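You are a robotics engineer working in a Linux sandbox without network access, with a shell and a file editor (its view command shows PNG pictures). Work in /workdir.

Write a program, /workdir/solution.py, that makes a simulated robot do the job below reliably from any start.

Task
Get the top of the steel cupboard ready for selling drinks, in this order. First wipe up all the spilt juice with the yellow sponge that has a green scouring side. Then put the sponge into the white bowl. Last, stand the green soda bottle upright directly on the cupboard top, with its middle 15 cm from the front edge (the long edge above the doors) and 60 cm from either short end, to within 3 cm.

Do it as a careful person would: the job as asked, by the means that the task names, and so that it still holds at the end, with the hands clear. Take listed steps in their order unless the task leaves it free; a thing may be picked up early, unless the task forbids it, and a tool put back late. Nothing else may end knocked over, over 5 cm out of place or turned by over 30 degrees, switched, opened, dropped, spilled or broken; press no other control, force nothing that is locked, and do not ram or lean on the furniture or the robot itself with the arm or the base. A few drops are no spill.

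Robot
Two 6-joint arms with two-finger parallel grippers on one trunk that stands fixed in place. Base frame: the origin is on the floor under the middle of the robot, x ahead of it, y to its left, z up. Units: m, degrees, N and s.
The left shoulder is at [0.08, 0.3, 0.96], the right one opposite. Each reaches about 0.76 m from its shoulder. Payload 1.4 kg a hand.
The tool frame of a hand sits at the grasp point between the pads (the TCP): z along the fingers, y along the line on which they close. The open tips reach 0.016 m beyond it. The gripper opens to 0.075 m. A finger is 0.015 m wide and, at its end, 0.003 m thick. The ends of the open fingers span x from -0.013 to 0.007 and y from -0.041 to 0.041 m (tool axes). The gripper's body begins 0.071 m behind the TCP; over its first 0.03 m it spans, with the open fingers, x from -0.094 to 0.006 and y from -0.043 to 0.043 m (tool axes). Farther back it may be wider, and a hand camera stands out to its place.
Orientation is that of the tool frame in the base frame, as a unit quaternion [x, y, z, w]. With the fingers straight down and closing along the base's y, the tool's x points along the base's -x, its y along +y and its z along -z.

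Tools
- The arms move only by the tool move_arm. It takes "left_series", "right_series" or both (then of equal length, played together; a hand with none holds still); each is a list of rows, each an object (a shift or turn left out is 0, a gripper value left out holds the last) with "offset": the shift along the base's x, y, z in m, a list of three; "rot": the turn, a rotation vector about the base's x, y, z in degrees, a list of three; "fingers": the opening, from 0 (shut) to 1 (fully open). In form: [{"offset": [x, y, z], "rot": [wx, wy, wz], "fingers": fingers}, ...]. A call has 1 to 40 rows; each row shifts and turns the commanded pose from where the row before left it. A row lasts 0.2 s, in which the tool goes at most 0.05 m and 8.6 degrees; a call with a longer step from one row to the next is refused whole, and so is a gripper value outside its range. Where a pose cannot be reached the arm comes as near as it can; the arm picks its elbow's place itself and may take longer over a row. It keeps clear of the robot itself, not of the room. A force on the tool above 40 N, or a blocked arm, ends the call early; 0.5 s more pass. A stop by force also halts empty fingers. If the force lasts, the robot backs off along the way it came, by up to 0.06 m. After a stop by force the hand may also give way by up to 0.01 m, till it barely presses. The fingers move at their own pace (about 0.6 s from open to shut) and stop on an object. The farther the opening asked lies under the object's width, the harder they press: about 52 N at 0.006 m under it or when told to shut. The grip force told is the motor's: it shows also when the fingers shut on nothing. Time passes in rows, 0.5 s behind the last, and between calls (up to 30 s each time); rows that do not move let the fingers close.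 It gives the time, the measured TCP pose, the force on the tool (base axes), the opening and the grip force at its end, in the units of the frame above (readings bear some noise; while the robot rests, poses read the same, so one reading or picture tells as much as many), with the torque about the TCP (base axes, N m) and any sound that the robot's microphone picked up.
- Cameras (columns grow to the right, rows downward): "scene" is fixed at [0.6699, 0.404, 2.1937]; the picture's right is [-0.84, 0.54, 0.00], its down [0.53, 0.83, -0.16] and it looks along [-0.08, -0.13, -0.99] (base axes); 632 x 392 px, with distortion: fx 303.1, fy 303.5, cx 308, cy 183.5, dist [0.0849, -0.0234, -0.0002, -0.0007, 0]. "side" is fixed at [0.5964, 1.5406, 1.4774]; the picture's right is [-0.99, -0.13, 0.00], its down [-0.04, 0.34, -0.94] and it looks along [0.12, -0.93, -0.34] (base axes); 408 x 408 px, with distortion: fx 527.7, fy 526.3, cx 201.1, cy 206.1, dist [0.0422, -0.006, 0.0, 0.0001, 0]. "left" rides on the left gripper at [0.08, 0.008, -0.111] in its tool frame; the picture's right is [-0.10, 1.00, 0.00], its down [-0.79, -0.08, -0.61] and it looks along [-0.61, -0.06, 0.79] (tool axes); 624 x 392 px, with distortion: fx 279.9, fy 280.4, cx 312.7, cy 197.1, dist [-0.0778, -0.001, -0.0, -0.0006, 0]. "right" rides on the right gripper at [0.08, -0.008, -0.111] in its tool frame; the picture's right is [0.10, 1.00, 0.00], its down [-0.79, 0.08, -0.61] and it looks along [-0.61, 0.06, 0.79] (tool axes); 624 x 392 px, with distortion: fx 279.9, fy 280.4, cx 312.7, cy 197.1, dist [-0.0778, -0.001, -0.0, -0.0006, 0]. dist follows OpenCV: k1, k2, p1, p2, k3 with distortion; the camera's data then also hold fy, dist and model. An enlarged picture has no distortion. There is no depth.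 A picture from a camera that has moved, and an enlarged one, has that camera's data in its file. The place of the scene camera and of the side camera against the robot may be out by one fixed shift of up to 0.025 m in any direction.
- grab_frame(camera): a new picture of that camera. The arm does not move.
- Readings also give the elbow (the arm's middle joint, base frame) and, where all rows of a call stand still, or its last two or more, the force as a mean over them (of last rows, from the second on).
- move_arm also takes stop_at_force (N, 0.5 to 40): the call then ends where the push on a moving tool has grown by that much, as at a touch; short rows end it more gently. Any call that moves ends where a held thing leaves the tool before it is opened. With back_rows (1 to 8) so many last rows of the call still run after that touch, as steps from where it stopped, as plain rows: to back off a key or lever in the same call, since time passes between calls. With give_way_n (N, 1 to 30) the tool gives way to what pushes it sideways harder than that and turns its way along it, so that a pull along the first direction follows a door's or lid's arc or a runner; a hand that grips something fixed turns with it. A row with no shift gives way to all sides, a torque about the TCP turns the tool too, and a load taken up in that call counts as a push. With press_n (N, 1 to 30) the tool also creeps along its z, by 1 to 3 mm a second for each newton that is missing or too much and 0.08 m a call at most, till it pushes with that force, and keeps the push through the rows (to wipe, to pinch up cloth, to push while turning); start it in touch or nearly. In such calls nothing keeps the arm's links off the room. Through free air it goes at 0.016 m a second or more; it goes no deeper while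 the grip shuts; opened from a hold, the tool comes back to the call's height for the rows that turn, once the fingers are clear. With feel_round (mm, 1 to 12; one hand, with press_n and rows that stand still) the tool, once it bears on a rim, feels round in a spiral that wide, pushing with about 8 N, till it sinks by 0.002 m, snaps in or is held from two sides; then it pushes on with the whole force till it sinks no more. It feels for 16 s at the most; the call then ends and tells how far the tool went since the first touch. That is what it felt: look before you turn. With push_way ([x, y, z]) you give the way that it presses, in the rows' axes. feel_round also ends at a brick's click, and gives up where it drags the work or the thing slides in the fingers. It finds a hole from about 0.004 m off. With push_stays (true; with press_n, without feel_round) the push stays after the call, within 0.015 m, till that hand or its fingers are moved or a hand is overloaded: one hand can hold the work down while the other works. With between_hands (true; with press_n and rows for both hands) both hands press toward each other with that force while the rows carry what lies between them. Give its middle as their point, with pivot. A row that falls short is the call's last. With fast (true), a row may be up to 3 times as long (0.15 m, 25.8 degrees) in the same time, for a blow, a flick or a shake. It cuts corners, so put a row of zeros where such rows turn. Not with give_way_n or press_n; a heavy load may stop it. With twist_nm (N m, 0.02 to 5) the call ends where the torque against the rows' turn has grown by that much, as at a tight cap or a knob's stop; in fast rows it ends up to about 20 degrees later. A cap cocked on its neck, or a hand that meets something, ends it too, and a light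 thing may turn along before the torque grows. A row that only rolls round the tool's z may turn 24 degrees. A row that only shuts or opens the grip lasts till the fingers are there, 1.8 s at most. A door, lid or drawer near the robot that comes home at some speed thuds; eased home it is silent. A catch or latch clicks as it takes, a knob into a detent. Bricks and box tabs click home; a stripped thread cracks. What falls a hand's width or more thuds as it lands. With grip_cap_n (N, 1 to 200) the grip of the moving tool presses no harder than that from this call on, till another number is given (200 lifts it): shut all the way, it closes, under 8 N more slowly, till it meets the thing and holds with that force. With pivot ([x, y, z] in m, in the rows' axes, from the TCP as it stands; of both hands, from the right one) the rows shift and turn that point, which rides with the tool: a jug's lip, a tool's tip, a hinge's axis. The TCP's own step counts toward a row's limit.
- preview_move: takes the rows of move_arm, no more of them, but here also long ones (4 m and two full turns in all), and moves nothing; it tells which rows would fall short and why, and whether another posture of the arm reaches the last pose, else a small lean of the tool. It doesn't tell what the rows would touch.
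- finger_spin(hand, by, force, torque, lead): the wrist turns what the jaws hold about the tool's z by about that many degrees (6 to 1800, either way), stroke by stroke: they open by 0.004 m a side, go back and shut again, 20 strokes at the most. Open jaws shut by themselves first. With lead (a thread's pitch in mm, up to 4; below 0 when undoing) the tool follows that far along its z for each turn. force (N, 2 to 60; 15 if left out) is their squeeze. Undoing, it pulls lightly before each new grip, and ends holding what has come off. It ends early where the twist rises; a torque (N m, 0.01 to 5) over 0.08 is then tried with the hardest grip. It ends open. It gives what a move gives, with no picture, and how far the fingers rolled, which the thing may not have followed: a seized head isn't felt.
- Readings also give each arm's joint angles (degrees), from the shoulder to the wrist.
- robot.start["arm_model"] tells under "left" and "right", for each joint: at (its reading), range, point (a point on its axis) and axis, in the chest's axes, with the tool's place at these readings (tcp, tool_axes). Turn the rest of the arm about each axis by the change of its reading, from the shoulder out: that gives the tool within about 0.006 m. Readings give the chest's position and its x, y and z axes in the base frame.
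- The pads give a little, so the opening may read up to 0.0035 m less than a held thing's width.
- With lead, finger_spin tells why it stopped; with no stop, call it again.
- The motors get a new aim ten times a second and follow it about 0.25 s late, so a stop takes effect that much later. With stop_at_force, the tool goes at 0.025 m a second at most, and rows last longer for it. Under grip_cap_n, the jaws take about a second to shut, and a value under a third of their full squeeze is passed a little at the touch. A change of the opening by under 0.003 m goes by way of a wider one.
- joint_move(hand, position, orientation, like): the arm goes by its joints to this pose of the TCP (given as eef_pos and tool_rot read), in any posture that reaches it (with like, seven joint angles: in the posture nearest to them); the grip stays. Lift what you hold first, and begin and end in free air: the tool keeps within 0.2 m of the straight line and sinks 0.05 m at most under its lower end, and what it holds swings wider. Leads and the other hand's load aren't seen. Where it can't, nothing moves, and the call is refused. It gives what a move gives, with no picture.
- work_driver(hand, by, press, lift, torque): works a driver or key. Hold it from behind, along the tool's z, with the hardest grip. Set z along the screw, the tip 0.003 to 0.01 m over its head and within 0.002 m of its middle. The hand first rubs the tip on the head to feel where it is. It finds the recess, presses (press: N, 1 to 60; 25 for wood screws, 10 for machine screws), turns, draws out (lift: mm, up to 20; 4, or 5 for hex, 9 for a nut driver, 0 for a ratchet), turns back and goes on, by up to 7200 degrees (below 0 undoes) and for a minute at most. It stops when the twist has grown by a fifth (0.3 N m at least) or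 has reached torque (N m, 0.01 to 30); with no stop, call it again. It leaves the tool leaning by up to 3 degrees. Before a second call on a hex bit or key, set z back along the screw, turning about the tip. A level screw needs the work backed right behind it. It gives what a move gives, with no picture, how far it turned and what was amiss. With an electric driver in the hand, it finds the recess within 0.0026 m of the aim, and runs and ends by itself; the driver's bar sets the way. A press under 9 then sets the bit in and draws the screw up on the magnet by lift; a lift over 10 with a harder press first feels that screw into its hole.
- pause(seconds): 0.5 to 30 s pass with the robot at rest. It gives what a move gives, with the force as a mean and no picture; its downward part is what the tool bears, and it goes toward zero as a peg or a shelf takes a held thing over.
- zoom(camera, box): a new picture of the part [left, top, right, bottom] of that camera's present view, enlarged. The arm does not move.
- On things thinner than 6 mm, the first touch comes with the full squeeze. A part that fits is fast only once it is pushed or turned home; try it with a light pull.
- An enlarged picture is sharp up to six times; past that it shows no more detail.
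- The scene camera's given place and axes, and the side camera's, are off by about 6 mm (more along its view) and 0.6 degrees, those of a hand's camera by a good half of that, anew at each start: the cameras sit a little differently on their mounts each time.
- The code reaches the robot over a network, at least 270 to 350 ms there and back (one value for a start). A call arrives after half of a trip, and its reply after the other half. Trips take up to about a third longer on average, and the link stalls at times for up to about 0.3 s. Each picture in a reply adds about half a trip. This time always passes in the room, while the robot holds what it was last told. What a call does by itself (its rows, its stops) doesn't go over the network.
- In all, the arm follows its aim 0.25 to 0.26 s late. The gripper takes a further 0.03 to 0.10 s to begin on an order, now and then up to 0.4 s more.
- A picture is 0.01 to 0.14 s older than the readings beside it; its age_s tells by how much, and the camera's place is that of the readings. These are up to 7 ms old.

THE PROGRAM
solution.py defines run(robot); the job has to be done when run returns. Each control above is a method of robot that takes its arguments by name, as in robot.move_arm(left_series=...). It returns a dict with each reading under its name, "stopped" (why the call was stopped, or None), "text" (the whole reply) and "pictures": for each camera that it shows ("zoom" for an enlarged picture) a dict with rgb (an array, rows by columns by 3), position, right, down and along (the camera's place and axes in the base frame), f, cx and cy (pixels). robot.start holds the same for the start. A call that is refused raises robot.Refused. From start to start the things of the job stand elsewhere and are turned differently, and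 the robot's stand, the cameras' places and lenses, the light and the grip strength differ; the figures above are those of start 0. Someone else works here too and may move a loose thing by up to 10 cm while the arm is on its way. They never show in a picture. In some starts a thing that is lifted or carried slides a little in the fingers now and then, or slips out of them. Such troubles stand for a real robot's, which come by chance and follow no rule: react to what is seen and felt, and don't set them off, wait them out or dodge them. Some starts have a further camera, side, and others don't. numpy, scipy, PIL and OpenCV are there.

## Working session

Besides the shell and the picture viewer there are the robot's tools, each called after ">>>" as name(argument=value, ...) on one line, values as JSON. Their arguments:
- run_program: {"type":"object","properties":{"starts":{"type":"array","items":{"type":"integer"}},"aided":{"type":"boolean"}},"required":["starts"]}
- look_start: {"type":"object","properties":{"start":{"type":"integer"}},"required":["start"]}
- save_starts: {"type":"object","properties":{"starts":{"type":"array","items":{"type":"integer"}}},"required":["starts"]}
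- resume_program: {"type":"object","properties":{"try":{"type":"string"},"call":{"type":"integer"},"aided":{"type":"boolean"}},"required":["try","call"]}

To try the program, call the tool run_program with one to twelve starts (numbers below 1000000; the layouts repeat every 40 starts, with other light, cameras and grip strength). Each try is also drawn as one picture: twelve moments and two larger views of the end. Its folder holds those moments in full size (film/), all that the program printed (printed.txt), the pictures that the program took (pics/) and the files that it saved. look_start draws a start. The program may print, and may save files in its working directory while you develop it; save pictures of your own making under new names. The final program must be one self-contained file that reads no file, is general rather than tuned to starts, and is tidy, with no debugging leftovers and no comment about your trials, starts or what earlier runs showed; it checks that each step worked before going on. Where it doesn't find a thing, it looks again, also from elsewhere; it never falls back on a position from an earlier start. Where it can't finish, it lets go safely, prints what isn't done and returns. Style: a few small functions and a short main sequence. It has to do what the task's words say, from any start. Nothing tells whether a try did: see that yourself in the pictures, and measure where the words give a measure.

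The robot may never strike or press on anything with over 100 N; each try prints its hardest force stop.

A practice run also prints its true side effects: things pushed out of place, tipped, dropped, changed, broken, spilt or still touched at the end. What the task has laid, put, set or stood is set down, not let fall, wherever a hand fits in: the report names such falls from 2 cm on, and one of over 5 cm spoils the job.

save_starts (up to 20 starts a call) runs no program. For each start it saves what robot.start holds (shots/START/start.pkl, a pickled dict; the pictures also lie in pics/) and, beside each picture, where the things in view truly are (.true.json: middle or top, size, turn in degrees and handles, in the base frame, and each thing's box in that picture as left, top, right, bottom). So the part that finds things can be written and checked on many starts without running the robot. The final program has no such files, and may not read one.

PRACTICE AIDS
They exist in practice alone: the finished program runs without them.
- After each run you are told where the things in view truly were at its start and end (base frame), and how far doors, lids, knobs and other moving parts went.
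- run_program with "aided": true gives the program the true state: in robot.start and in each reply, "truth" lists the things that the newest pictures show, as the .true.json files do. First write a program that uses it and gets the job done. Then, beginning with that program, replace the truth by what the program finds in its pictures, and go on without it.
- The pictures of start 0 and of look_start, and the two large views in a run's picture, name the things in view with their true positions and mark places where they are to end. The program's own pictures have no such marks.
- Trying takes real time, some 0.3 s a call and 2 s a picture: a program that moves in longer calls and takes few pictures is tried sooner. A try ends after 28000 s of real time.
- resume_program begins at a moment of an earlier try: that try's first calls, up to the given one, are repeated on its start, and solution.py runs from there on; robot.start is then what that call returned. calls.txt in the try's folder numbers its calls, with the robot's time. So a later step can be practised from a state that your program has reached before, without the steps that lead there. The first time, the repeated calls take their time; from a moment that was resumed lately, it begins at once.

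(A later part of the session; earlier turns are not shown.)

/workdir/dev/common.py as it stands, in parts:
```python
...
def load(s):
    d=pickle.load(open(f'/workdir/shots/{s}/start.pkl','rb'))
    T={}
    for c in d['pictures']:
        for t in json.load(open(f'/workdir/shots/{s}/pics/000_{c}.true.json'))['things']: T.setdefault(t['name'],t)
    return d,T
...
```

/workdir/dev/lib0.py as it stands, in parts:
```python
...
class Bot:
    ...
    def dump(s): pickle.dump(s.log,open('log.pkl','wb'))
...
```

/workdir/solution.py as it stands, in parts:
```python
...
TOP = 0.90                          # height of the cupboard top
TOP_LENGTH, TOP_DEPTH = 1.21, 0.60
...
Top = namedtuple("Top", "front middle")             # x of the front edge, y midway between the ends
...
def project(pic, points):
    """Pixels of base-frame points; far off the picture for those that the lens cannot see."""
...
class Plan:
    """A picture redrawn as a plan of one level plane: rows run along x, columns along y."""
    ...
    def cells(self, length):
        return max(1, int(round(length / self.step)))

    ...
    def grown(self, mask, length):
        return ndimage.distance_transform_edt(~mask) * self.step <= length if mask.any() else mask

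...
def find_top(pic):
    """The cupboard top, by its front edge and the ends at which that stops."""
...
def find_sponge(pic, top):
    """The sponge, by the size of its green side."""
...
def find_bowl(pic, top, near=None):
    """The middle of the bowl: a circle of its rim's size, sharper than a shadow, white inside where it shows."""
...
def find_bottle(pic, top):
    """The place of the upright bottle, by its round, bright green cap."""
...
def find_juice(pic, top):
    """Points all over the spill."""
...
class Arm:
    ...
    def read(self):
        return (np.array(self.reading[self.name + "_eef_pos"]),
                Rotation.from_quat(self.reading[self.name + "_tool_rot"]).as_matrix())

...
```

>>> save_starts(starts=[3020,3021,3022,3023,3024,3025,3026,3027,3028,3029,3030,3031,3032,3033,3034,3035,3036,3037,3038,3039])

```text
shots/3020: start.pkl, pics/000_scene.true.json, pics/000_right.true.json, pics/000_left.true.json, pics/000_side.true.json
shots/3021: start.pkl, pics/000_scene.true.json, pics/000_right.true.json, pics/000_left.true.json, pics/000_side.true.json
shots/3022: start.pkl, pics/000_scene.true.json, pics/000_right.true.json, pics/000_left.true.json, pics/000_side.true.json
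shots/3023: start.pkl, pics/000_scene.true.json, pics/000_right.true.json, pics/000_left.true.json, pics/000_side.true.json
shots/3024: start.pkl, pics/000_scene.true.json, pics/000_right.true.json, pics/000_left.true.json, pics/000_side.true.json
shots/3025: start.pkl, pics/000_scene.true.json, pics/000_right.true.json, pics/000_left.true.json, pics/000_side.true.json
shots/3026: start.pkl, pics/000_scene.true.json, pics/000_right.true.json, pics/000_left.true.json, pics/000_side.true.json
shots/3027: start.pkl, pics/000_scene.true.json, pics/000_right.true.json, pics/000_left.true.json, pics/000_side.true.json
shots/3028: start.pkl, pics/000_scene.true.json, pics/000_right.true.json, pics/000_left.true.json, pics/000_side.true.json
shots/3029: start.pkl, pics/000_scene.true.json, pics/000_right.true.json, pics/000_left.true.json, pics/000_side.true.json
shots/3030: start.pkl, pics/000_scene.true.json, pics/000_right.true.json, pics/000_left.true.json, pics/000_side.true.json
shots/3031: start.pkl, pics/000_scene.true.json, pics/000_right.true.json, pics/000_left.true.json, pics/000_side.true.json
shots/3032: start.pkl, pics/000_scene.true.json, pics/000_right.true.json, pics/000_left.true.json, pics/000_side.true.json
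shots/3033: start.pkl, pics/000_scene.true.json, pics/000_right.true.json, pics/000_left.true.json, pics/000_side.true.json
shots/3034: start.pkl, pics/000_scene.true.json, pics/000_right.true.json, pics/000_left.true.json, pics/000_side.true.json
shots/3035: start.pkl, pics/000_scene.true.json, pics/000_right.true.json, pics/000_left.true.json, pics/000_side.true.json
shots/3036: start.pkl, pics/000_scene.true.json, pics/000_right.true.json, pics/000_left.true.json, pics/000_side.true.json
shots/3037: start.pkl, pics/000_scene.true.json, pics/000_right.true.json, pics/000_left.true.json, pics/000_side.true.json
shots/3038: start.pkl, pics/000_scene.true.json, pics/000_right.true.json, pics/000_left.true.json, pics/000_side.true.json
shots/3039: start.pkl, pics/000_scene.true.json, pics/000_right.true.json, pics/000_left.true.json, pics/000_side.true.json
```

>>> save_starts(starts=[3040,3041,3042,3043,3044,3045,3046,3047,3048,3049,3050,3051,3052,3053,3054,3055,3056,3057,3058,3059])

```text
shots/3040: start.pkl, pics/000_scene.true.json, pics/000_right.true.json, pics/000_left.true.json, pics/000_side.true.json
shots/3041: start.pkl, pics/000_scene.true.json, pics/000_right.true.json, pics/000_left.true.json, pics/000_side.true.json
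shots/3042: start.pkl, pics/000_scene.true.json, pics/000_right.true.json, pics/000_left.true.json, pics/000_side.true.json
shots/3043: start.pkl, pics/000_scene.true.json, pics/000_right.true.json, pics/000_left.true.json, pics/000_side.true.json
shots/3044: start.pkl, pics/000_scene.true.json, pics/000_right.true.json, pics/000_left.true.json, pics/000_side.true.json
shots/3045: start.pkl, pics/000_scene.true.json, pics/000_right.true.json, pics/000_left.true.json, pics/000_side.true.json
shots/3046: start.pkl, pics/000_scene.true.json, pics/000_right.true.json, pics/000_left.true.json, pics/000_side.true.json
shots/3047: start.pkl, pics/000_scene.true.json, pics/000_right.true.json, pics/000_left.true.json, pics/000_side.true.json
shots/3048: start.pkl, pics/000_scene.true.json, pics/000_right.true.json, pics/000_left.true.json, pics/000_side.true.json
shots/3049: start.pkl, pics/000_scene.true.json, pics/000_right.true.json, pics/000_left.true.json, pics/000_side.true.json
shots/3050: start.pkl, pics/000_scene.true.json, pics/000_right.true.json, pics/000_left.true.json, pics/000_side.true.json
shots/3051: start.pkl, pics/000_scene.true.json, pics/000_right.true.json, pics/000_left.true.json, pics/000_side.true.json
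shots/3052: start.pkl, pics/000_scene.true.json, pics/000_right.true.json, pics/000_left.true.json, pics/000_side.true.json
shots/3053: start.pkl, pics/000_scene.true.json, pics/000_right.true.json, pics/000_left.true.json, pics/000_side.true.json
shots/3054: start.pkl, pics/000_scene.true.json, pics/000_right.true.json, pics/000_left.true.json, pics/000_side.true.json
shots/3055: start.pkl, pics/000_scene.true.json, pics/000_right.true.json, pics/000_left.true.json, pics/000_side.true.json
shots/3056: start.pkl, pics/000_scene.true.json, pics/000_right.true.json, pics/000_left.true.json, pics/000_side.true.json
shots/3057: start.pkl, pics/000_scene.true.json, pics/000_right.true.json, pics/000_left.true.json, pics/000_side.true.json
shots/3058: start.pkl, pics/000_scene.true.json, pics/000_right.true.json, pics/000_left.true.json, pics/000_side.true.json
shots/3059: start.pkl, pics/000_scene.true.json, pics/000_right.true.json, pics/000_left.true.json, pics/000_side.true.json
```

>>> save_starts(starts=[3060,3061,3062,3063,3064,3065,3066,3067,3068,3069,3070,3071,3072,3073,3074,3075,3076,3077,3078,3079])

```text
shots/3060: start.pkl, pics/000_scene.true.json, pics/000_right.true.json, pics/000_left.true.json, pics/000_side.true.json
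shots/3061: start.pkl, pics/000_scene.true.json, pics/000_right.true.json, pics/000_left.true.json, pics/000_side.true.json
shots/3062: start.pkl, pics/000_scene.true.json, pics/000_right.true.json, pics/000_left.true.json, pics/000_side.true.json
shots/3063: start.pkl, pics/000_scene.true.json, pics/000_right.true.json, pics/000_left.true.json, pics/000_side.true.json
shots/3064: start.pkl, pics/000_scene.true.json, pics/000_right.true.json, pics/000_left.true.json, pics/000_side.true.json
shots/3065: start.pkl, pics/000_scene.true.json, pics/000_right.true.json, pics/000_left.true.json, pics/000_side.true.json
shots/3066: start.pkl, pics/000_scene.true.json, pics/000_right.true.json, pics/000_left.true.json, pics/000_side.true.json
shots/3067: start.pkl, pics/000_scene.true.json, pics/000_right.true.json, pics/000_left.true.json, pics/000_side.true.json
shots/3068: start.pkl, pics/000_scene.true.json, pics/000_right.true.json, pics/000_left.true.json, pics/000_side.true.json
shots/3069: start.pkl, pics/000_scene.true.json, pics/000_right.true.json, pics/000_left.true.json, pics/000_side.true.json
shots/3070: start.pkl, pics/000_scene.true.json, pics/000_right.true.json, pics/000_left.true.json, pics/000_side.true.json
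shots/3071: start.pkl, pics/000_scene.true.json, pics/000_right.true.json, pics/000_left.true.json, pics/000_side.true.json
shots/3072: start.pkl, pics/000_scene.true.json, pics/000_right.true.json, pics/000_left.true.json, pics/000_side.true.json
shots/3073: start.pkl, pics/000_scene.true.json, pics/000_right.true.json, pics/000_left.true.json, pics/000_side.true.json
shots/3074: start.pkl, pics/000_scene.true.json, pics/000_right.true.json, pics/000_left.true.json, pics/000_side.true.json
shots/3075: start.pkl, pics/000_scene.true.json, pics/000_right.true.json, pics/000_left.true.json, pics/000_side.true.json
shots/3076: start.pkl, pics/000_scene.true.json, pics/000_right.true.json, pics/000_left.true.json, pics/000_side.true.json
shots/3077: start.pkl, pics/000_scene.true.json, pics/000_right.true.json, pics/000_left.true.json, pics/000_side.true.json
shots/3078: start.pkl, pics/000_scene.true.json, pics/000_right.true.json, pics/000_left.true.json, pics/000_side.true.json
shots/3079: start.pkl, pics/000_scene.true.json, pics/000_right.true.json, pics/000_left.true.json, pics/000_side.true.json
```

>>> save_starts(starts=[3080,3081,3082,3083,3084,3085,3086,3087,3088,3089,3090,3091,3092,3093,3094,3095,3096,3097,3098,3099])

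```text
shots/3080: start.pkl, pics/000_scene.true.json, pics/000_right.true.json, pics/000_left.true.json, pics/000_side.true.json
shots/3081: start.pkl, pics/000_scene.true.json, pics/000_right.true.json, pics/000_left.true.json, pics/000_side.true.json
shots/3082: start.pkl, pics/000_scene.true.json, pics/000_right.true.json, pics/000_left.true.json, pics/000_side.true.json
shots/3083: start.pkl, pics/000_scene.true.json, pics/000_right.true.json, pics/000_left.true.json, pics/000_side.true.json
shots/3084: start.pkl, pics/000_scene.true.json, pics/000_right.true.json, pics/000_left.true.json, pics/000_side.true.json
shots/3085: start.pkl, pics/000_scene.true.json, pics/000_right.true.json, pics/000_left.true.json, pics/000_side.true.json
shots/3086: start.pkl, pics/000_scene.true.json, pics/000_right.true.json, pics/000_left.true.json, pics/000_side.true.json
shots/3087: start.pkl, pics/000_scene.true.json, pics/000_right.true.json, pics/000_left.true.json, pics/000_side.true.json
shots/3088: start.pkl, pics/000_scene.true.json, pics/000_right.true.json, pics/000_left.true.json, pics/000_side.true.json
shots/3089: start.pkl, pics/000_scene.true.json, pics/000_right.true.json, pics/000_left.true.json, pics/000_side.true.json
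shots/3090: start.pkl, pics/000_scene.true.json, pics/000_right.true.json, pics/000_left.true.json, pics/000_side.true.json
shots/3091: start.pkl, pics/000_scene.true.json, pics/000_right.true.json, pics/000_left.true.json, pics/000_side.true.json
shots/3092: start.pkl, pics/000_scene.true.json, pics/000_right.true.json, pics/000_left.true.json, pics/000_side.true.json
shots/3093: start.pkl, pics/000_scene.true.json, pics/000_right.true.json, pics/000_left.true.json, pics/000_side.true.json
shots/3094: start.pkl, pics/000_scene.true.json, pics/000_right.true.json, pics/000_left.true.json, pics/000_side.true.json
shots/3095: start.pkl, pics/000_scene.true.json, pics/000_right.true.json, pics/000_left.true.json, pics/000_side.true.json
shots/3096: start.pkl, pics/000_scene.true.json, pics/000_right.true.json, pics/000_left.true.json, pics/000_side.true.json
shots/3097: start.pkl, pics/000_scene.true.json, pics/000_right.true.json, pics/000_left.true.json, pics/000_side.true.json
shots/3098: start.pkl, pics/000_scene.true.json, pics/000_right.true.json, pics/000_left.true.json, pics/000_side.true.json
shots/3099: start.pkl, pics/000_scene.true.json, pics/000_right.true.json, pics/000_left.true.json, pics/000_side.true.json
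```

>>> save_starts(starts=[3100,3101,3102,3103,3104,3105,3106,3107,3108,3109,3110,3111,3112,3113,3114,3115,3116,3117,3118,3119])

```text
shots/3100: start.pkl, pics/000_scene.true.json, pics/000_right.true.json, pics/000_left.true.json, pics/000_side.true.json
shots/3101: start.pkl, pics/000_scene.true.json, pics/000_right.true.json, pics/000_left.true.json, pics/000_side.true.json
shots/3102: start.pkl, pics/000_scene.true.json, pics/000_right.true.json, pics/000_left.true.json, pics/000_side.true.json
shots/3103: start.pkl, pics/000_scene.true.json, pics/000_right.true.json, pics/000_left.true.json, pics/000_side.true.json
shots/3104: start.pkl, pics/000_scene.true.json, pics/000_right.true.json, pics/000_left.true.json, pics/000_side.true.json
shots/3105: start.pkl, pics/000_scene.true.json, pics/000_right.true.json, pics/000_left.true.json, pics/000_side.true.json
shots/3106: start.pkl, pics/000_scene.true.json, pics/000_right.true.json, pics/000_left.true.json, pics/000_side.true.json
shots/3107: start.pkl, pics/000_scene.true.json, pics/000_right.true.json, pics/000_left.true.json, pics/000_side.true.json
shots/3108: start.pkl, pics/000_scene.true.json, pics/000_right.true.json, pics/000_left.true.json, pics/000_side.true.json
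shots/3109: start.pkl, pics/000_scene.true.json, pics/000_right.true.json, pics/000_left.true.json, pics/000_side.true.json
shots/3110: start.pkl, pics/000_scene.true.json, pics/000_right.true.json, pics/000_left.true.json, pics/000_side.true.json
shots/3111: start.pkl, pics/000_scene.true.json, pics/000_right.true.json, pics/000_left.true.json, pics/000_side.true.json
shots/3112: start.pkl, pics/000_scene.true.json, pics/000_right.true.json, pics/000_left.true.json, pics/000_side.true.json
shots/3113: start.pkl, pics/000_scene.true.json, pics/000_right.true.json, pics/000_left.true.json, pics/000_side.true.json
shots/3114: start.pkl, pics/000_scene.true.json, pics/000_right.true.json, pics/000_left.true.json, pics/000_side.true.json
shots/3115: start.pkl, pics/000_scene.true.json, pics/000_right.true.json, pics/000_left.true.json, pics/000_side.true.json
shots/3116: start.pkl, pics/000_scene.true.json, pics/000_right.true.json, pics/000_left.true.json, pics/000_side.true.json
shots/3117: start.pkl, pics/000_scene.true.json, pics/000_right.true.json, pics/000_left.true.json, pics/000_side.true.json
shots/3118: start.pkl, pics/000_scene.true.json, pics/000_right.true.json, pics/000_left.true.json, pics/000_side.true.json
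shots/3119: start.pkl, pics/000_scene.true.json, pics/000_right.true.json, pics/000_left.true.json, pics/000_side.true.json
```

```bash
cd /workdir/dev; cat > mk.py <<'E'
import pickle,glob,os,json,numpy as np
D=[]
for d in sorted(glob.glob('/workdir/shots/*'),key=lambda s:int(s.split('/')[-1])):
    s=pickle.load(open(d+'/start.pkl','rb')); T=json.load(open(d+'/pics/000_scene.true.json'))
    if isinstance(T,dict): T=[v for v in T.values() if isinstance(v,list)][0]
    D.append(('s'+d.split('/')[-1],s['pictures']['scene'],{t['name']:t for t in T}))
seen=set()
for f in sorted(glob.glob('/workdir/runs/*/log.pkl'))[::-1]:
    n=f.split('/')[-2]; st=n.split('start')[1]
    if st in seen or int(n[:3])<30: continue
    L=pickle.load(open(f,'rb'))
    if 'truth' not in L[0][1]: continue
    P=[e for e in L if e[0]=='pic' and e[4]=='scene']
    if not P: continue
    seen.add(st); D.append(('r'+st,P[0][1]['pictures']['scene'],{t['name']:t for t in L[0][1]['truth']}))
pickle.dump(D,open('scenes.pkl','wb')); print(len(D))
E
python3 mk.py; cat > t2.py <<'E'
import pickle,sys,numpy as np
from multiprocessing import Pool
src=open('/workdir/solution.py').read(); S={}; exec(src,S); S['note']=lambda *a:None; globals().update(S)
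D=pickle.load(open('scenes.pkl','rb'))
def one(o):
    n,pic,T=o; top=find_top(pic); tt=np.array(T['steel cupboard top']['top'][:2])
    t0=top or Top(tt[0]-.295,tt[1])
    R=dict(top=None if top is None else np.array([top.front+.295,top.middle])-tt)
    s=find_sponge(pic,t0); R['sponge']=None if s is None else s.place-T['sponge']['centre'][:2]
    b=find_bowl(pic,t0); R['bowl']=None if b is None else b-T['cereal bowl']['centre'][:2]
    b=find_bottle(pic,t0); R['bottle']=None if b is None else b-T['soda bottle']['centre'][:2]
    j=find_juice(pic,t0); R['juice']=None if j is None else (j.mean(0)-tt,len(j))
    return n,R
if __name__=='__main__':
    res=Pool(2).map(one,D); pickle.dump(res,open('res.pkl','wb'))
    E=[]
    for n,R in res:
        refs=[R[k] for k in('sponge','bowl','bottle') if R[k] is not None]; ref=np.median(refs,0)
        bad=[k+' none' for k in R if R[k] is None]+[f'{k} {(1000*(R[k]-ref)).round()}' for k in('top','sponge','bowl','bottle') if R[k] is not None and np.linalg.norm(R[k]-ref)>0.012]
        if R['top'] is not None: E.append(R['top']-ref)
        if bad: print(n,bad)
    E=1000*np.array(E); print('top err med',np.median(E,0),'p95',np.percentile(abs(E),95,axis=0))
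E
time python3 t2.py
```

```text
233
s35 ['sponge none']
s1054 ['sponge none']
s1055 ['top [  -1. -235.]']
s3003 ['top [ -1. -42.]']
s3031 ['top [  -0. -233.]']
s3033 ['top [ -39. -129.]']
s3051 ['top [  -1. -182.]']
s3069 ['top [ -1. -82.]']
s3075 ['sponge none']
s3080 ['sponge none']
s3090 ['top [   1. -182.]']
s3102 ['top [ -3. -12.]']
r2007 ['top [ -3. -73.]']
top err med [-2.1725 -0.    ] p95 [5.  7.4]
real	0m29.196s
user	0m53.768s
sys	0m1.512s
```

```bash
cd /workdir/dev; cat > t3.py <<'E'
import pickle,sys,numpy as np,cv2
src=open('/workdir/solution.py').read(); S={}; exec(src,S); S['note']=lambda *a:None; globals().update(S)
D={d[0]:d for d in pickle.load(open('scenes.pkl','rb'))}
ims=[]
for n in sys.argv[1:]:
    _,pic,T=D[n]
    plan = Plan(pic, 0, (0.70, 0.1), (0.40, 0.9),0.0028)
    px=project(pic,np.dstack([plan.x,plan.y,np.full_like(plan.x,TOP)])).astype(np.float32)
    pl=cv2.remap(pic['rgb'],px[...,0],px[...,1],cv2.INTER_CUBIC).copy()
    cv2.putText(pl,n,(5,280),0,0.6,(255,255,0),2); ims.append(pl)
if len(ims)%2: ims.append(ims[0]*0)
cv2.imwrite('v.png',np.vstack([np.hstack(ims[i:i+2]) for i in range(0,len(ims),2)])[...,::-1])
E
python3 t3.py s1055 s3003 s3031 s3033 s3051 s3069 s3090 s3102
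```

```text
(no output)
```

View /workdir/dev/v.png

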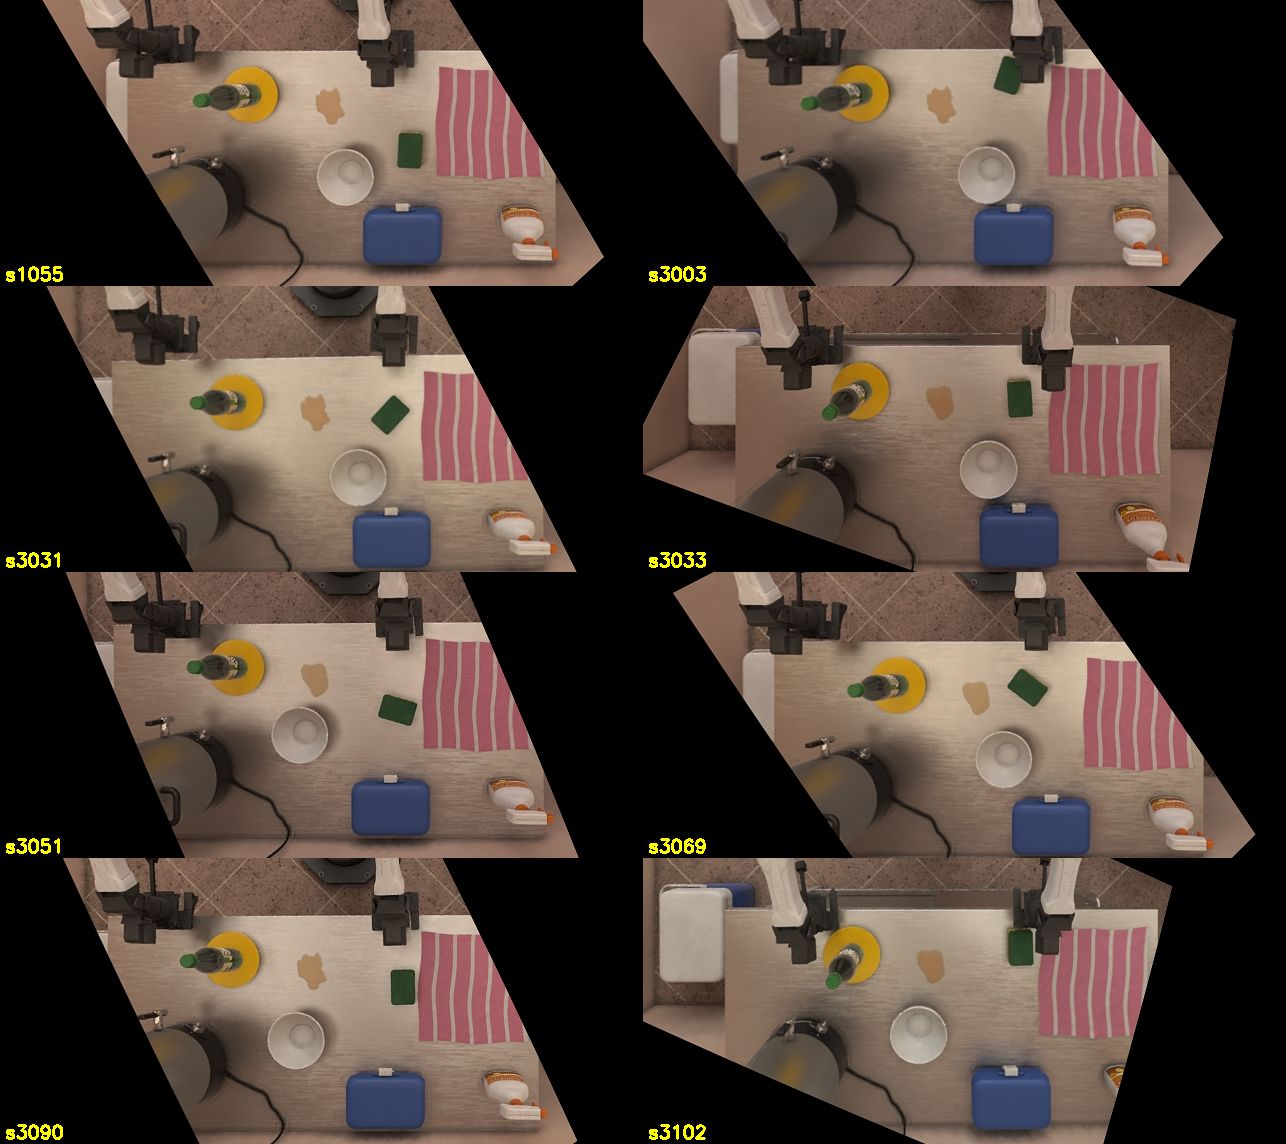

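```bash
cd /workdir/dev; cat > t4.py <<'E'
import pickle,sys,numpy as np,cv2
src=open('/workdir/solution.py').read(); S={}; exec(src,S); S['note']=lambda *a:None; globals().update(S)
D=pickle.load(open('scenes.pkl','rb')); res=dict(pickle.load(open('res.pkl','rb')))
rows=[]
for n,pic,T in D:
    R=res[n]; ref=np.median([R[k] for k in('sponge','bowl','bottle') if R[k] is not None],0)
    c=np.array(T['steel cupboard top']['top'][:2])+ref
    o=[]
    for s in(-1,1):
        P=np.array([[c[0]-.295+d,c[1]+s*.615,.9] for d in np.arange(0,.6,.01)]); u=project(pic,P)
        v=((u>3)&(u<np.array(pic['rgb'].shape[1::-1])-4)).all(1); o+=[v[:4].all(),v.sum()]
    rows.append((n,*o,pic['position'].round(2),round(pic['f']),pic['rgb'].shape[:2]))
a=np.array([r[1:5] for r in rows],int)
print('right corner',a[:,0].mean(),'left corner',a[:,2].mean(),'neither',((a[:,0]==0)&(a[:,2]==0)).sum())
for r in rows:
    if not r[1] or r[2]<10: print(r)
P=np.array([r[5] for r in rows]); print(P.min(0),P.max(0)); print(set(r[7] for r in rows), min(r[6] for r in rows),max(r[6] for r in rows))
E
python3 t4.py
```

```text
right corner 1.0 left corner 0.759656652360515 neither 0
('s3022', np.True_, np.int64(9), np.False_, np.int64(45), array([0.51, 0.32, 2.19]), 547, (392, 632))
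('s3034', np.True_, np.int64(8), np.False_, np.int64(34), array([0.59, 0.35, 2.21]), 462, (392, 632))
('s3044', np.True_, np.int64(7), np.False_, np.int64(36), array([0.6 , 0.37, 2.2 ]), 450, (392, 632))
('s3090', np.True_, np.int64(7), np.False_, np.int64(16), array([0.56, 0.41, 2.18]), 547, (392, 632))
[ 0.2  -0.34  2.13] [0.95 0.55 2.25]
{(392, 632)} 282 547
```

```bash
cd /workdir/dev; cat > top2.py <<'E'
def sharp_edges(plan, axis):
    """How clearly a straight edge of any colours crosses each cell, going along an axis: 0 to 1."""
    def slope(layer, blur):
        return ndimage.gaussian_filter(layer, np.roll([blur, 4], axis), order=(1 - axis, axis))

    steps = [weight * (slope(layer, 1.2) - 0.7 * slope(layer, 3))
             for weight, layer in ((1, plan.bright), (2, plan.red), (1, plan.blue))]
    power = sum(step ** 2 for step in steps)
    return power / (power + TT ** 2)

TT=0.012
def find_top(pic, dbg=None):
    plan = Plan(pic, 0, (0.70, 0.1), (0.40, 0.9))
    xs, ys = plan.x[:, 0], plan.y[0]
    clear = ndimage.binary_erosion(plan.seen, iterations=3)
    along, across = sharp_edges(plan, 0) * clear, sharp_edges(plan, 1) * clear
    dbg.update(locals())
E
cat > t5.py <<'E'
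import pickle,sys,numpy as np,cv2
src=open('/workdir/solution.py').read(); S={}; exec(src,S); S['note']=lambda *a:None
exec(open('top2.py').read(),S); globals().update(S)
D={d[0]:d for d in pickle.load(open('scenes.pkl','rb'))}
ims=[]
for n in sys.argv[1:]:
    _,pic,T=D[n]; d={}; find_top(pic,d)
    pl=cv2.resize((np.dstack([d['along'],d['across'],d['clear']*0.25])*255).astype(np.uint8),None,fx=.7,fy=.7,interpolation=cv2.INTER_AREA).copy()
    cv2.putText(pl,n,(5,270),0,0.6,(255,255,255),2); ims.append(pl)
if len(ims)%2: ims.append(ims[0]*0)
cv2.imwrite('v.png',np.vstack([np.hstack(ims[i:i+2]) for i in range(0,len(ims),2)])[...,::-1])
E
python3 t5.py r2007 s3003 s3031 s3033 s3051 s3069 s3090 s3102
```

```text
(no output)
```

View /workdir/dev/v.png

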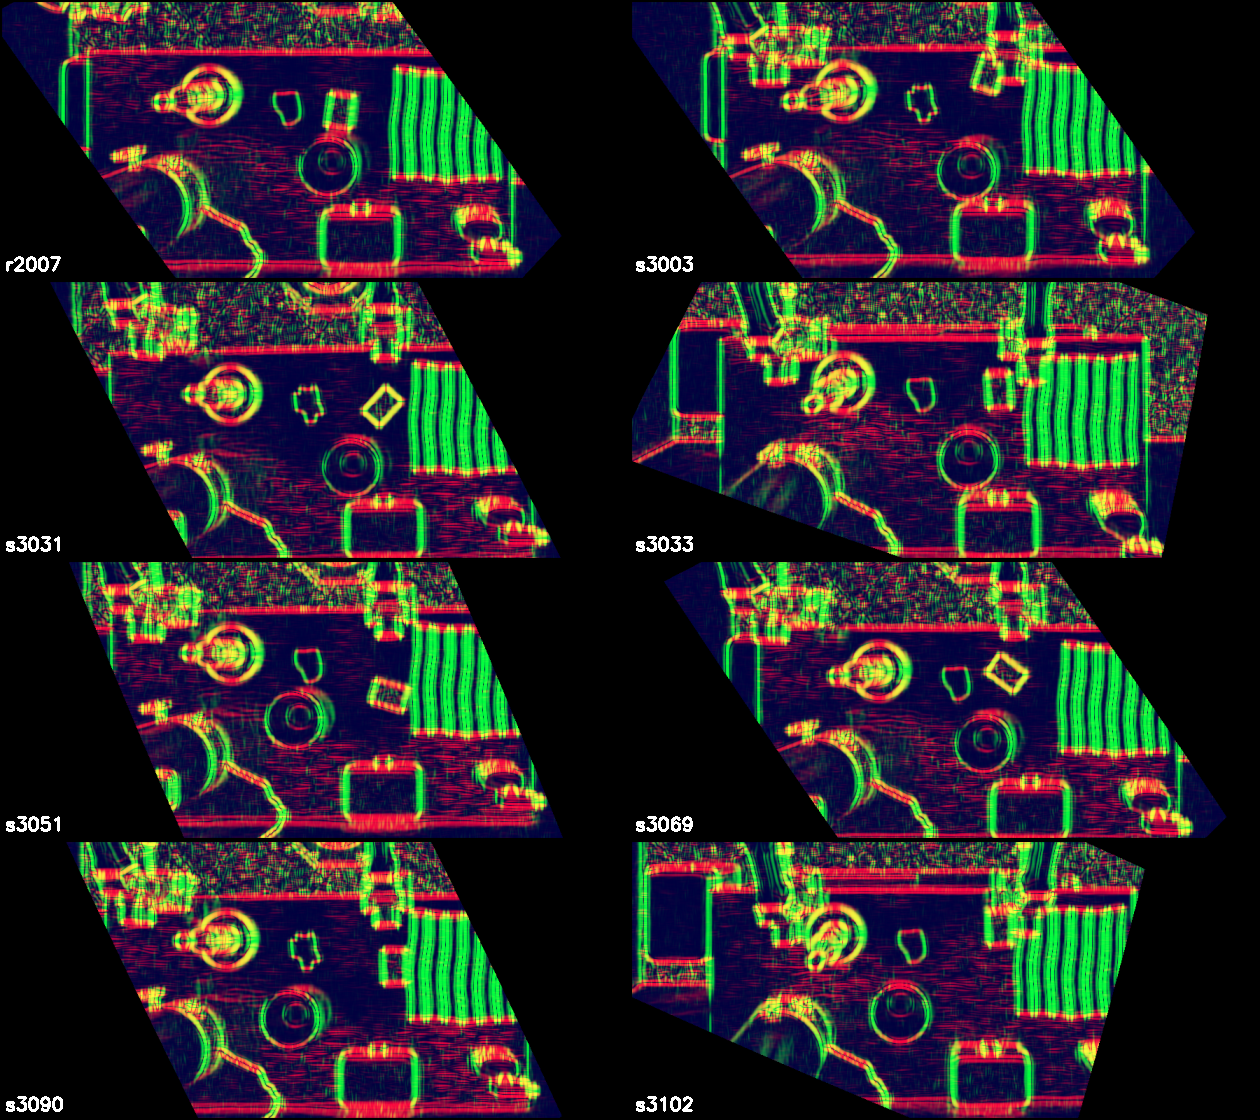

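```bash
cd /workdir/dev; cat > top2.py <<'E'
def slopes(layer, axis):
    """The rise of a layer along an axis, as a mean over a short piece of straight edge."""
    return ndimage.gaussian_filter(layer, np.roll([1.3, 4], axis), order=(1 - axis, axis))


def front_edge(plan):
    """The x of the innermost long edge at which steel begins, or None; the doors may show before it."""
    xs, ys = plan.x[:, 0], plan.y[0]
    rises = np.tanh(slopes(plan.bright - 2 * plan.red, 0) / 0.04) * ndimage.binary_erosion(plan.seen, iterations=4)
    rows = rises[:, abs(ys - ys.mean()) < 0.3].mean(1) * (xs < xs.mean())
    DBG['rows']=rows
    if rows.max() < 0.3:
        return None
    band = abs(xs - xs[rows > FR * rows.max()].max()) < 0.011
    return np.average(xs, weights=np.maximum(rows - 0.7 * rows[band].max(), 0) * band)

FR=0.5; TT=0.025; DBG={}
def find_top(pic):
    """The cupboard top. Its ends are a pair of cross edges, with as few as may be between them along the front."""
    plan = Plan(pic, 0, (0.70, 0.1), (0.40, 0.9))
    xs, ys = plan.x[:, 0], plan.y[0]
    front = front_edge(plan)
    if front is None:
        return None
    clear = ndimage.binary_erosion(plan.seen, iterations=3) & ~plan.grown(ndimage.binary_opening(plan.red > 0.4, iterations=2), 0.014)
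    power = slopes(plan.bright, 1) ** 2 + 4 * slopes(plan.red, 1) ** 2
    edges = power / (power + TT ** 2) * clear

    def crossing(depth, least):
        rows = (xs > front + 0.005) & (xs < front + depth)
        return edges[rows].sum(0) / np.maximum(clear[rows].sum(0), plan.cells(least))

    corner = crossing(0.03, 0.02)
    end = corner + crossing(TOP_DEPTH - 0.03, 0.15)
    passed, margin = np.cumsum(np.maximum(corner - 0.2, 0)) / 3, plan.cells(0.008)
    misfit = 0.5 * ((ys[:, None] - ys - TOP_LENGTH) / 0.04) ** 2
    pairs = (end - np.roll(passed, margin))[:, None] + end + np.roll(passed, -margin) - misfit
    pairs[:margin] = pairs[:, -margin:] = -99
    left, right = np.unravel_index(pairs.argmax(), pairs.shape)
    mid=(ys[:, None]+ys)/2; DBG.update(margin=pairs.max()-pairs[abs(mid-mid[left,right])>0.03].max(),l=end[left],r=end[right],L=ys[left]-ys[right],front=front,xs=xs,yl=ys[left],yr=ys[right])
    weights = np.clip(end[[left, right]], 0.3, 0.6) - 0.3
    if not weights.any():
        return None
    return Top(front, np.average([ys[left] - TOP_LENGTH / 2, ys[right] + TOP_LENGTH / 2], weights=weights))
E
cat > t6.py <<'E'
import pickle,sys,numpy as np,cv2
from multiprocessing import Pool
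src=open('/workdir/solution.py').read(); S={}; exec(src,S); S['note']=lambda *a:None
exec(open('top2.py').read(),S)
for a in sys.argv[1:]: exec(a,S)
globals().update(S)
P0=S['Plan']
class P1(P0):
    def __init__(s,pic,h,*a,**k):
        P0.__init__(s,pic,h,*a,**k)
        if 'mask' in pic:
            u=project(pic,np.dstack([s.x,s.y,np.full_like(s.x,TOP+h)])).astype(np.float32)
            s.seen&=cv2.remap(pic['mask'],u[...,0],u[...,1],cv2.INTER_NEAREST)==0
S['Plan']=P1
D=pickle.load(open('scenes.pkl','rb')); res=dict(pickle.load(open('res.pkl','rb')))
def armmask(pic,ref):
    m=np.zeros(pic['rgb'].shape[:2],np.uint8)
    for s in(1,-1):
        for lo,hi in(((.385,-.045,.87),(.41,.045,.97)),((.29,-.055,.95),(.505,.055,1.13)),((.15,-.05,1.05),(.40,.05,1.25))):
            P=np.array([[x+ref[0],y+.3*s+ref[1],z] for x in(lo[0],hi[0]) for y in(lo[1],hi[1]) for z in(lo[2],hi[2])])
            cv2.fillConvexPoly(m,cv2.convexHull(project(pic,P).astype(np.int32)),1)
    return m
def one(o):
    n,pic,T=o; R=res[n]; ref=np.median([R[k] for k in('sponge','bowl','bottle') if R[k] is not None],0)
    if n[0]=='s': pic={**pic,'mask':armmask(pic,ref)}
    top=find_top(pic); tt=np.array(T['steel cupboard top']['top'][:2])+ref
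    return n,None if top is None else 1000*(np.array([top.front+.295,top.middle])-tt),dict(DBG),tt
if __name__=='__main__':
    out=Pool(2).map(one,D); pickle.dump(out,open('tops.pkl','wb'))
    for n,e,d,tt in out:
        if e is None or abs(e).max()>12 or d['margin']<0.3: print(n,None if e is None else e.round(),{k:round(float(d[k]),2) for k in('margin','l','r','L') if k in d},'le',round(1000*(d['yl']-tt[1]-.605)),'re',round(1000*(d['yr']-tt[1]+.605)))
    E=np.array([o[1] for o in out if o[1] is not None]); print('med',np.median(E,0).round(1),'p95',np.percentile(abs(E),95,axis=0).round(1),'margin p5',np.percentile([o[2]['margin'] for o in out],5).round(2))
E
python3 t6.py
```

```text
s14 [  1. 140.] {'margin': 0.26, 'l': 0.0, 'r': 1.21, 'L': 1.21} le 140 re 140
s19 [-2.  1.] {'margin': 0.16, 'l': 0.81, 'r': 1.92, 'L': 1.21} le 2 re 0
s20 [ -4. 298.] {'margin': 0.06, 'l': 0.0, 'r': 0.79, 'L': 1.21} le 298 re 298
s24 [ -2. 302.] {'margin': 0.45, 'l': 0.0, 'r': 0.9, 'L': 1.21} le 302 re 302
s28 [ -0. -19.] {'margin': 0.59, 'l': 1.92, 'r': 0.98, 'L': 1.24} le -2 re -36
s29 [ -3. 250.] {'margin': 0.57, 'l': 0.11, 'r': 0.65, 'L': 1.2} le 240 re 250
s32 [  1. 272.] {'margin': 0.59, 'l': 0.06, 'r': 1.18, 'L': 1.2} le 262 re 272
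s33 [  1. 369.] {'margin': 0.97, 'l': 0.0, 'r': 0.61, 'L': 1.18} le 337 re 369
s1046 [  2. 138.] {'margin': 0.4, 'l': 0.0, 'r': 1.19, 'L': 1.21} le 138 re 138
s1047 [ -3. 350.] {'margin': 0.55, 'l': 0.0, 'r': 0.74, 'L': 1.19} le 332 re 350
s1049 [-3.  3.] {'margin': 0.08, 'l': 0.64, 'r': 1.97, 'L': 1.22} le 6 re 0
s1055 [ -1. 277.] {'margin': 1.21, 'l': 0.0, 'r': 0.88, 'L': 1.17} le 239 re 277
s1056 [-3. -0.] {'margin': 0.14, 'l': 1.64, 'r': 1.64, 'L': 1.2} le -6 re 6
s1057 [ -2. 274.] {'margin': 0.28, 'l': 0.0, 'r': 1.22, 'L': 1.21} le 274 re 274
s3000 [ -3. 268.] {'margin': 0.81, 'l': 0.0, 'r': 1.11, 'L': 1.21} le 268 re 268
s3003 [ -1. 377.] {'margin': 0.6, 'l': 0.0, 'r': 0.74, 'L': 1.16} le 327 re 377
s3006 [ -2. 296.] {'margin': 0.38, 'l': 0.0, 'r': 0.93, 'L': 1.2} le 284 re 296
s3007 [ -3. 366.] {'margin': 0.55, 'l': 0.0, 'r': 0.75, 'L': 1.17} le 322 re 366
s3008 [  0. 260.] {'margin': 0.19, 'l': 0.0, 'r': 0.68, 'L': 1.21} le 260 re 260
s3012 [ -2. 247.] {'margin': 0.87, 'l': 0.0, 'r': 0.75, 'L': 1.2} le 239 re 247
s3015 [ -4. 226.] {'margin': 1.21, 'l': 0.11, 'r': 0.97, 'L': 1.2} le 218 re 226
s3022 [ -2. 380.] {'margin': 1.41, 'l': 0.0, 'r': 0.78, 'L': 1.18} le 354 re 380
s3026 [ -1. 129.] {'margin': 0.52, 'l': 0.16, 'r': 1.32, 'L': 1.2} le 117 re 129
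s3027 [-7.  2.] {'margin': 0.02, 'l': 0.86, 'r': 1.95, 'L': 1.23} le 12 re -8
s3031 [  1. 285.] {'margin': 0.97, 'l': 0.0, 'r': 0.83, 'L': 1.21} le 281 re 285
s3033 [ -3. 327.] {'margin': 0.0, 'l': 0.0, 'r': 1.23, 'L': 1.21} le 327 re 327
s3034 [ -2. 372.] {'margin': 0.9, 'l': 0.0, 'r': 0.65, 'L': 1.2} le 358 re 372
s3038 [-1. 85.] {'margin': 0.86, 'l': 0.0, 'r': 1.23, 'L': 1.21} le 85 re 85
s3039 [ -0. 259.] {'margin': 0.27, 'l': 0.0, 'r': 1.11, 'L': 1.21} le 259 re 259
s3044 [ -2. 321.] {'margin': 1.05, 'l': 0.0, 'r': 0.86, 'L': 1.2} le 313 re 321
s3047 [ -1. 185.] {'margin': 0.7, 'l': 0.0, 'r': 1.16, 'L': 1.21} le 185 re 185
s3051 [ -1. 326.] {'margin': 0.2, 'l': 0.0, 'r': 0.81, 'L': 1.16} le 278 re 326
s3053 [ -3. 276.] {'margin': 1.0, 'l': 0.0, 'r': 1.14, 'L': 1.21} le 276 re 276
s3057 [  2. 276.] {'margin': 0.84, 'l': 0.0, 'r': 1.22, 'L': 1.21} le 276 re 276
s3058 [  3. 302.] {'margin': 0.29, 'l': 0.08, 'r': 0.85, 'L': 1.19} le 286 re 302
s3069 [ -1. 254.] {'margin': 1.53, 'l': 0.0, 'r': 0.81, 'L': 1.18} le 226 re 254
s3072 [0. 3.] {'margin': 0.22, 'l': 1.91, 'r': 0.76, 'L': 1.22} le 6 re 0
s3086 [-3. -4.] {'margin': 0.07, 'l': 0.56, 'r': 1.96, 'L': 1.2} le -10 re 2
s3088 [ 3. -2.] {'margin': 0.29, 'l': 0.5, 'r': 1.96, 'L': 1.2} le -6 re 0
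s3090 [  1. 322.] {'margin': 1.03, 'l': 0.0, 'r': 0.91, 'L': 1.18} le 290 re 322
s3097 [ -2. 276.] {'margin': 0.86, 'l': 0.0, 'r': 1.22, 'L': 1.21} le 276 re 276
s3102 [-2. -9.] {'margin': 0.11, 'l': 1.4, 'r': 1.54, 'L': 1.21} le -7 re -11
s3105 [  1. 204.] {'margin': 0.55, 'l': 0.13, 'r': 0.94, 'L': 1.22} le 210 re 204
s3110 [ -0. 269.] {'margin': 0.35, 'l': 0.0, 'r': 0.98, 'L': 1.21} le 269 re 269
s3111 [  3. 259.] {'margin': 0.36, 'l': 0.0, 'r': 0.81, 'L': 1.21} le 259 re 259
med [-1.1 -1. ] p95 [  4.3 299.3] margin p5 0.27
```

```bash
cd /workdir/dev; cat > t7.py <<'E'
import sys; names=sys.argv[1:]; sys.argv=sys.argv[:1]
exec(open('t6.py').read().split("if __name__")[0])
DD={d[0]:d for d in D}; ims=[]
for n in names:
    _,pic,T=DD[n]; R=res[n]; ref=np.median([R[k] for k in('sponge','bowl','bottle') if R[k] is not None],0)
    if n[0]=='s': pic={**pic,'mask':armmask(pic,ref)}
    plan = P1(pic, 0, (0.60, 0.1), (0.30, 0.9),0.0028)
    px=project(pic,np.dstack([plan.x,plan.y,np.full_like(plan.x,TOP)])).astype(np.float32)
    pl=cv2.remap(pic['rgb'],px[...,0],px[...,1],cv2.INTER_CUBIC).copy(); pl[~plan.seen,2]=200
    cv2.putText(pl,n,(5,200),0,0.6,(255,255,0),2); ims.append(pl)
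if len(ims)%2: ims.append(ims[0]*0)
cv2.imwrite('v.png',np.vstack([np.hstack(ims[i:i+2]) for i in range(0,len(ims),2)])[...,::-1])
E
python3 t7.py s14 s20 s24 s28 s3022 s3069
```

```text
(no output)
```

View /workdir/dev/v.png

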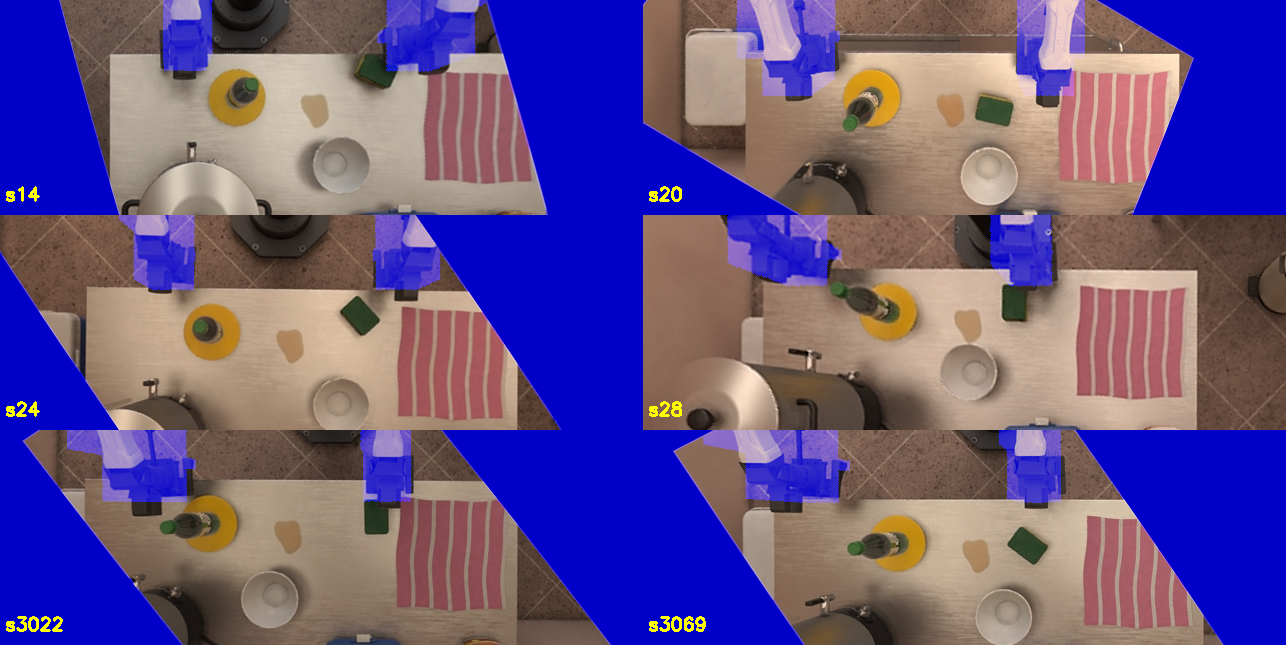

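```bash
cd /workdir/dev; sed -i 's/((.29,-.055,.95),(.505,.055,1.13))/((.29,-.055,.95),(.505,.055,1.13)),((.45,-.04,.93),(.54,.04,1.03))/' t6.py; cat > top2.py <<'E'
def slopes(layer, axis):
    """The rise of a layer along an axis, as a mean over a short piece of straight edge."""
    return ndimage.gaussian_filter(layer, np.roll([1.3, 4], axis), order=(1 - axis, axis))


def front_edge(plan):
    """The x of the innermost long edge at which steel begins, and for each y how surely it runs there."""
    xs, ys = plan.x[:, 0], plan.y[0]
    rises = np.tanh(slopes(plan.bright - 2 * plan.red, 0) / 0.04) * ndimage.binary_erosion(plan.seen, iterations=4)
    rows = rises[:, abs(ys - ys.mean()) < 0.3].mean(1) * (xs < xs.mean())
    DBG['rows']=rows
    if rows.max() < 0.3:
        return None, None
    band = abs(xs - xs[rows > FR * rows.max()].max()) < 0.011
    front = np.average(xs, weights=np.maximum(rows - 0.7 * rows[band].max(), 0) * band)
    return front, rises[abs(xs - front) < 0.007].max(0)

FR=0.5; TT=0.015; DBG={}; CW=3; IW=1; BASE=0.4
def find_top(pic):
    """The cupboard top. Its ends are a pair of cross edges, with none just inside them and the front edge between."""
    plan = Plan(pic, 0, (0.70, 0.1), (0.40, 0.9))
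    xs, ys = plan.x[:, 0], plan.y[0]
    front, sure = front_edge(plan)
    if front is None:
        return None
    clear = ndimage.binary_erosion(plan.seen, iterations=3) & ~plan.grown(ndimage.binary_opening(plan.red > 0.4, iterations=2), 0.014)
    power = slopes(plan.bright, 1) ** 2 + 4 * slopes(plan.red, 1) ** 2
    edges = power / (power + TT ** 2) * clear

    def crossing(depth, least):
        rows = (xs > front + 0.005) & (xs < front + depth)
        return edges[rows].sum(0) / np.maximum(clear[rows].sum(0), plan.cells(least))

    corner = crossing(0.035, 0.02)
    end = corner + crossing(TOP_DEPTH - 0.03, 0.15)
    rival = ndimage.maximum_filter1d(np.minimum(corner, crossing(0.1, 0.04)), plan.cells(0.14))
    left, right = (end - IW*np.roll(rival, way * plan.cells(0.082)) for way in (1, -1))
    covered = CW * plan.step * np.cumsum((sure - BASE) * clear[abs(xs - front).argmin()])
    misfit = 0.5 * ((ys[:, None] - ys - TOP_LENGTH) / 0.04) ** 2
    pairs = (left + covered)[:, None] + right - covered - misfit
    left, right = np.unravel_index(pairs.argmax(), pairs.shape)
    mid=(ys[:, None]+ys)/2; DBG.update(margin=pairs.max()-pairs[abs(mid-mid[left,right])>0.03].max(),l=end[left],r=end[right],L=ys[left]-ys[right],front=front,xs=xs,yl=ys[left],yr=ys[right])
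    weights = np.clip(end[[left, right]], 0.4, 1.0) - 0.4
    if not weights.any():
        return None
    return Top(front, np.average([ys[left] - TOP_LENGTH / 2, ys[right] + TOP_LENGTH / 2], weights=weights))
E
python3 t6.py
```

```text
s3000 [-3.  0.] {'margin': 0.22, 'l': 0.0, 'r': 1.78, 'L': 1.21} le 0 re 0
s3039 [  -0. -181.] {'margin': 0.74, 'l': 0.64, 'r': 1.6, 'L': 1.21} le -181 re -181
s3044 [-2. -3.] {'margin': 0.28, 'l': 0.94, 'r': 0.31, 'L': 1.21} le -3 re -1
s3051 [-1.  3.] {'margin': 0.3, 'l': 0.66, 'r': 0.71, 'L': 1.2} le -2 re 8
s3090 [   1. -332.] {'margin': 0.01, 'l': 1.57, 'r': 0.0, 'L': 1.18} le -332 re -298
med [-1.1 -0.1] p95 [4.2 5. ] margin p5 0.87
```

```bash
cd /workdir/dev; python3 t7.py s3000 s3039 s3044 s3051 s3090 s28
```

```text
(no output)
```

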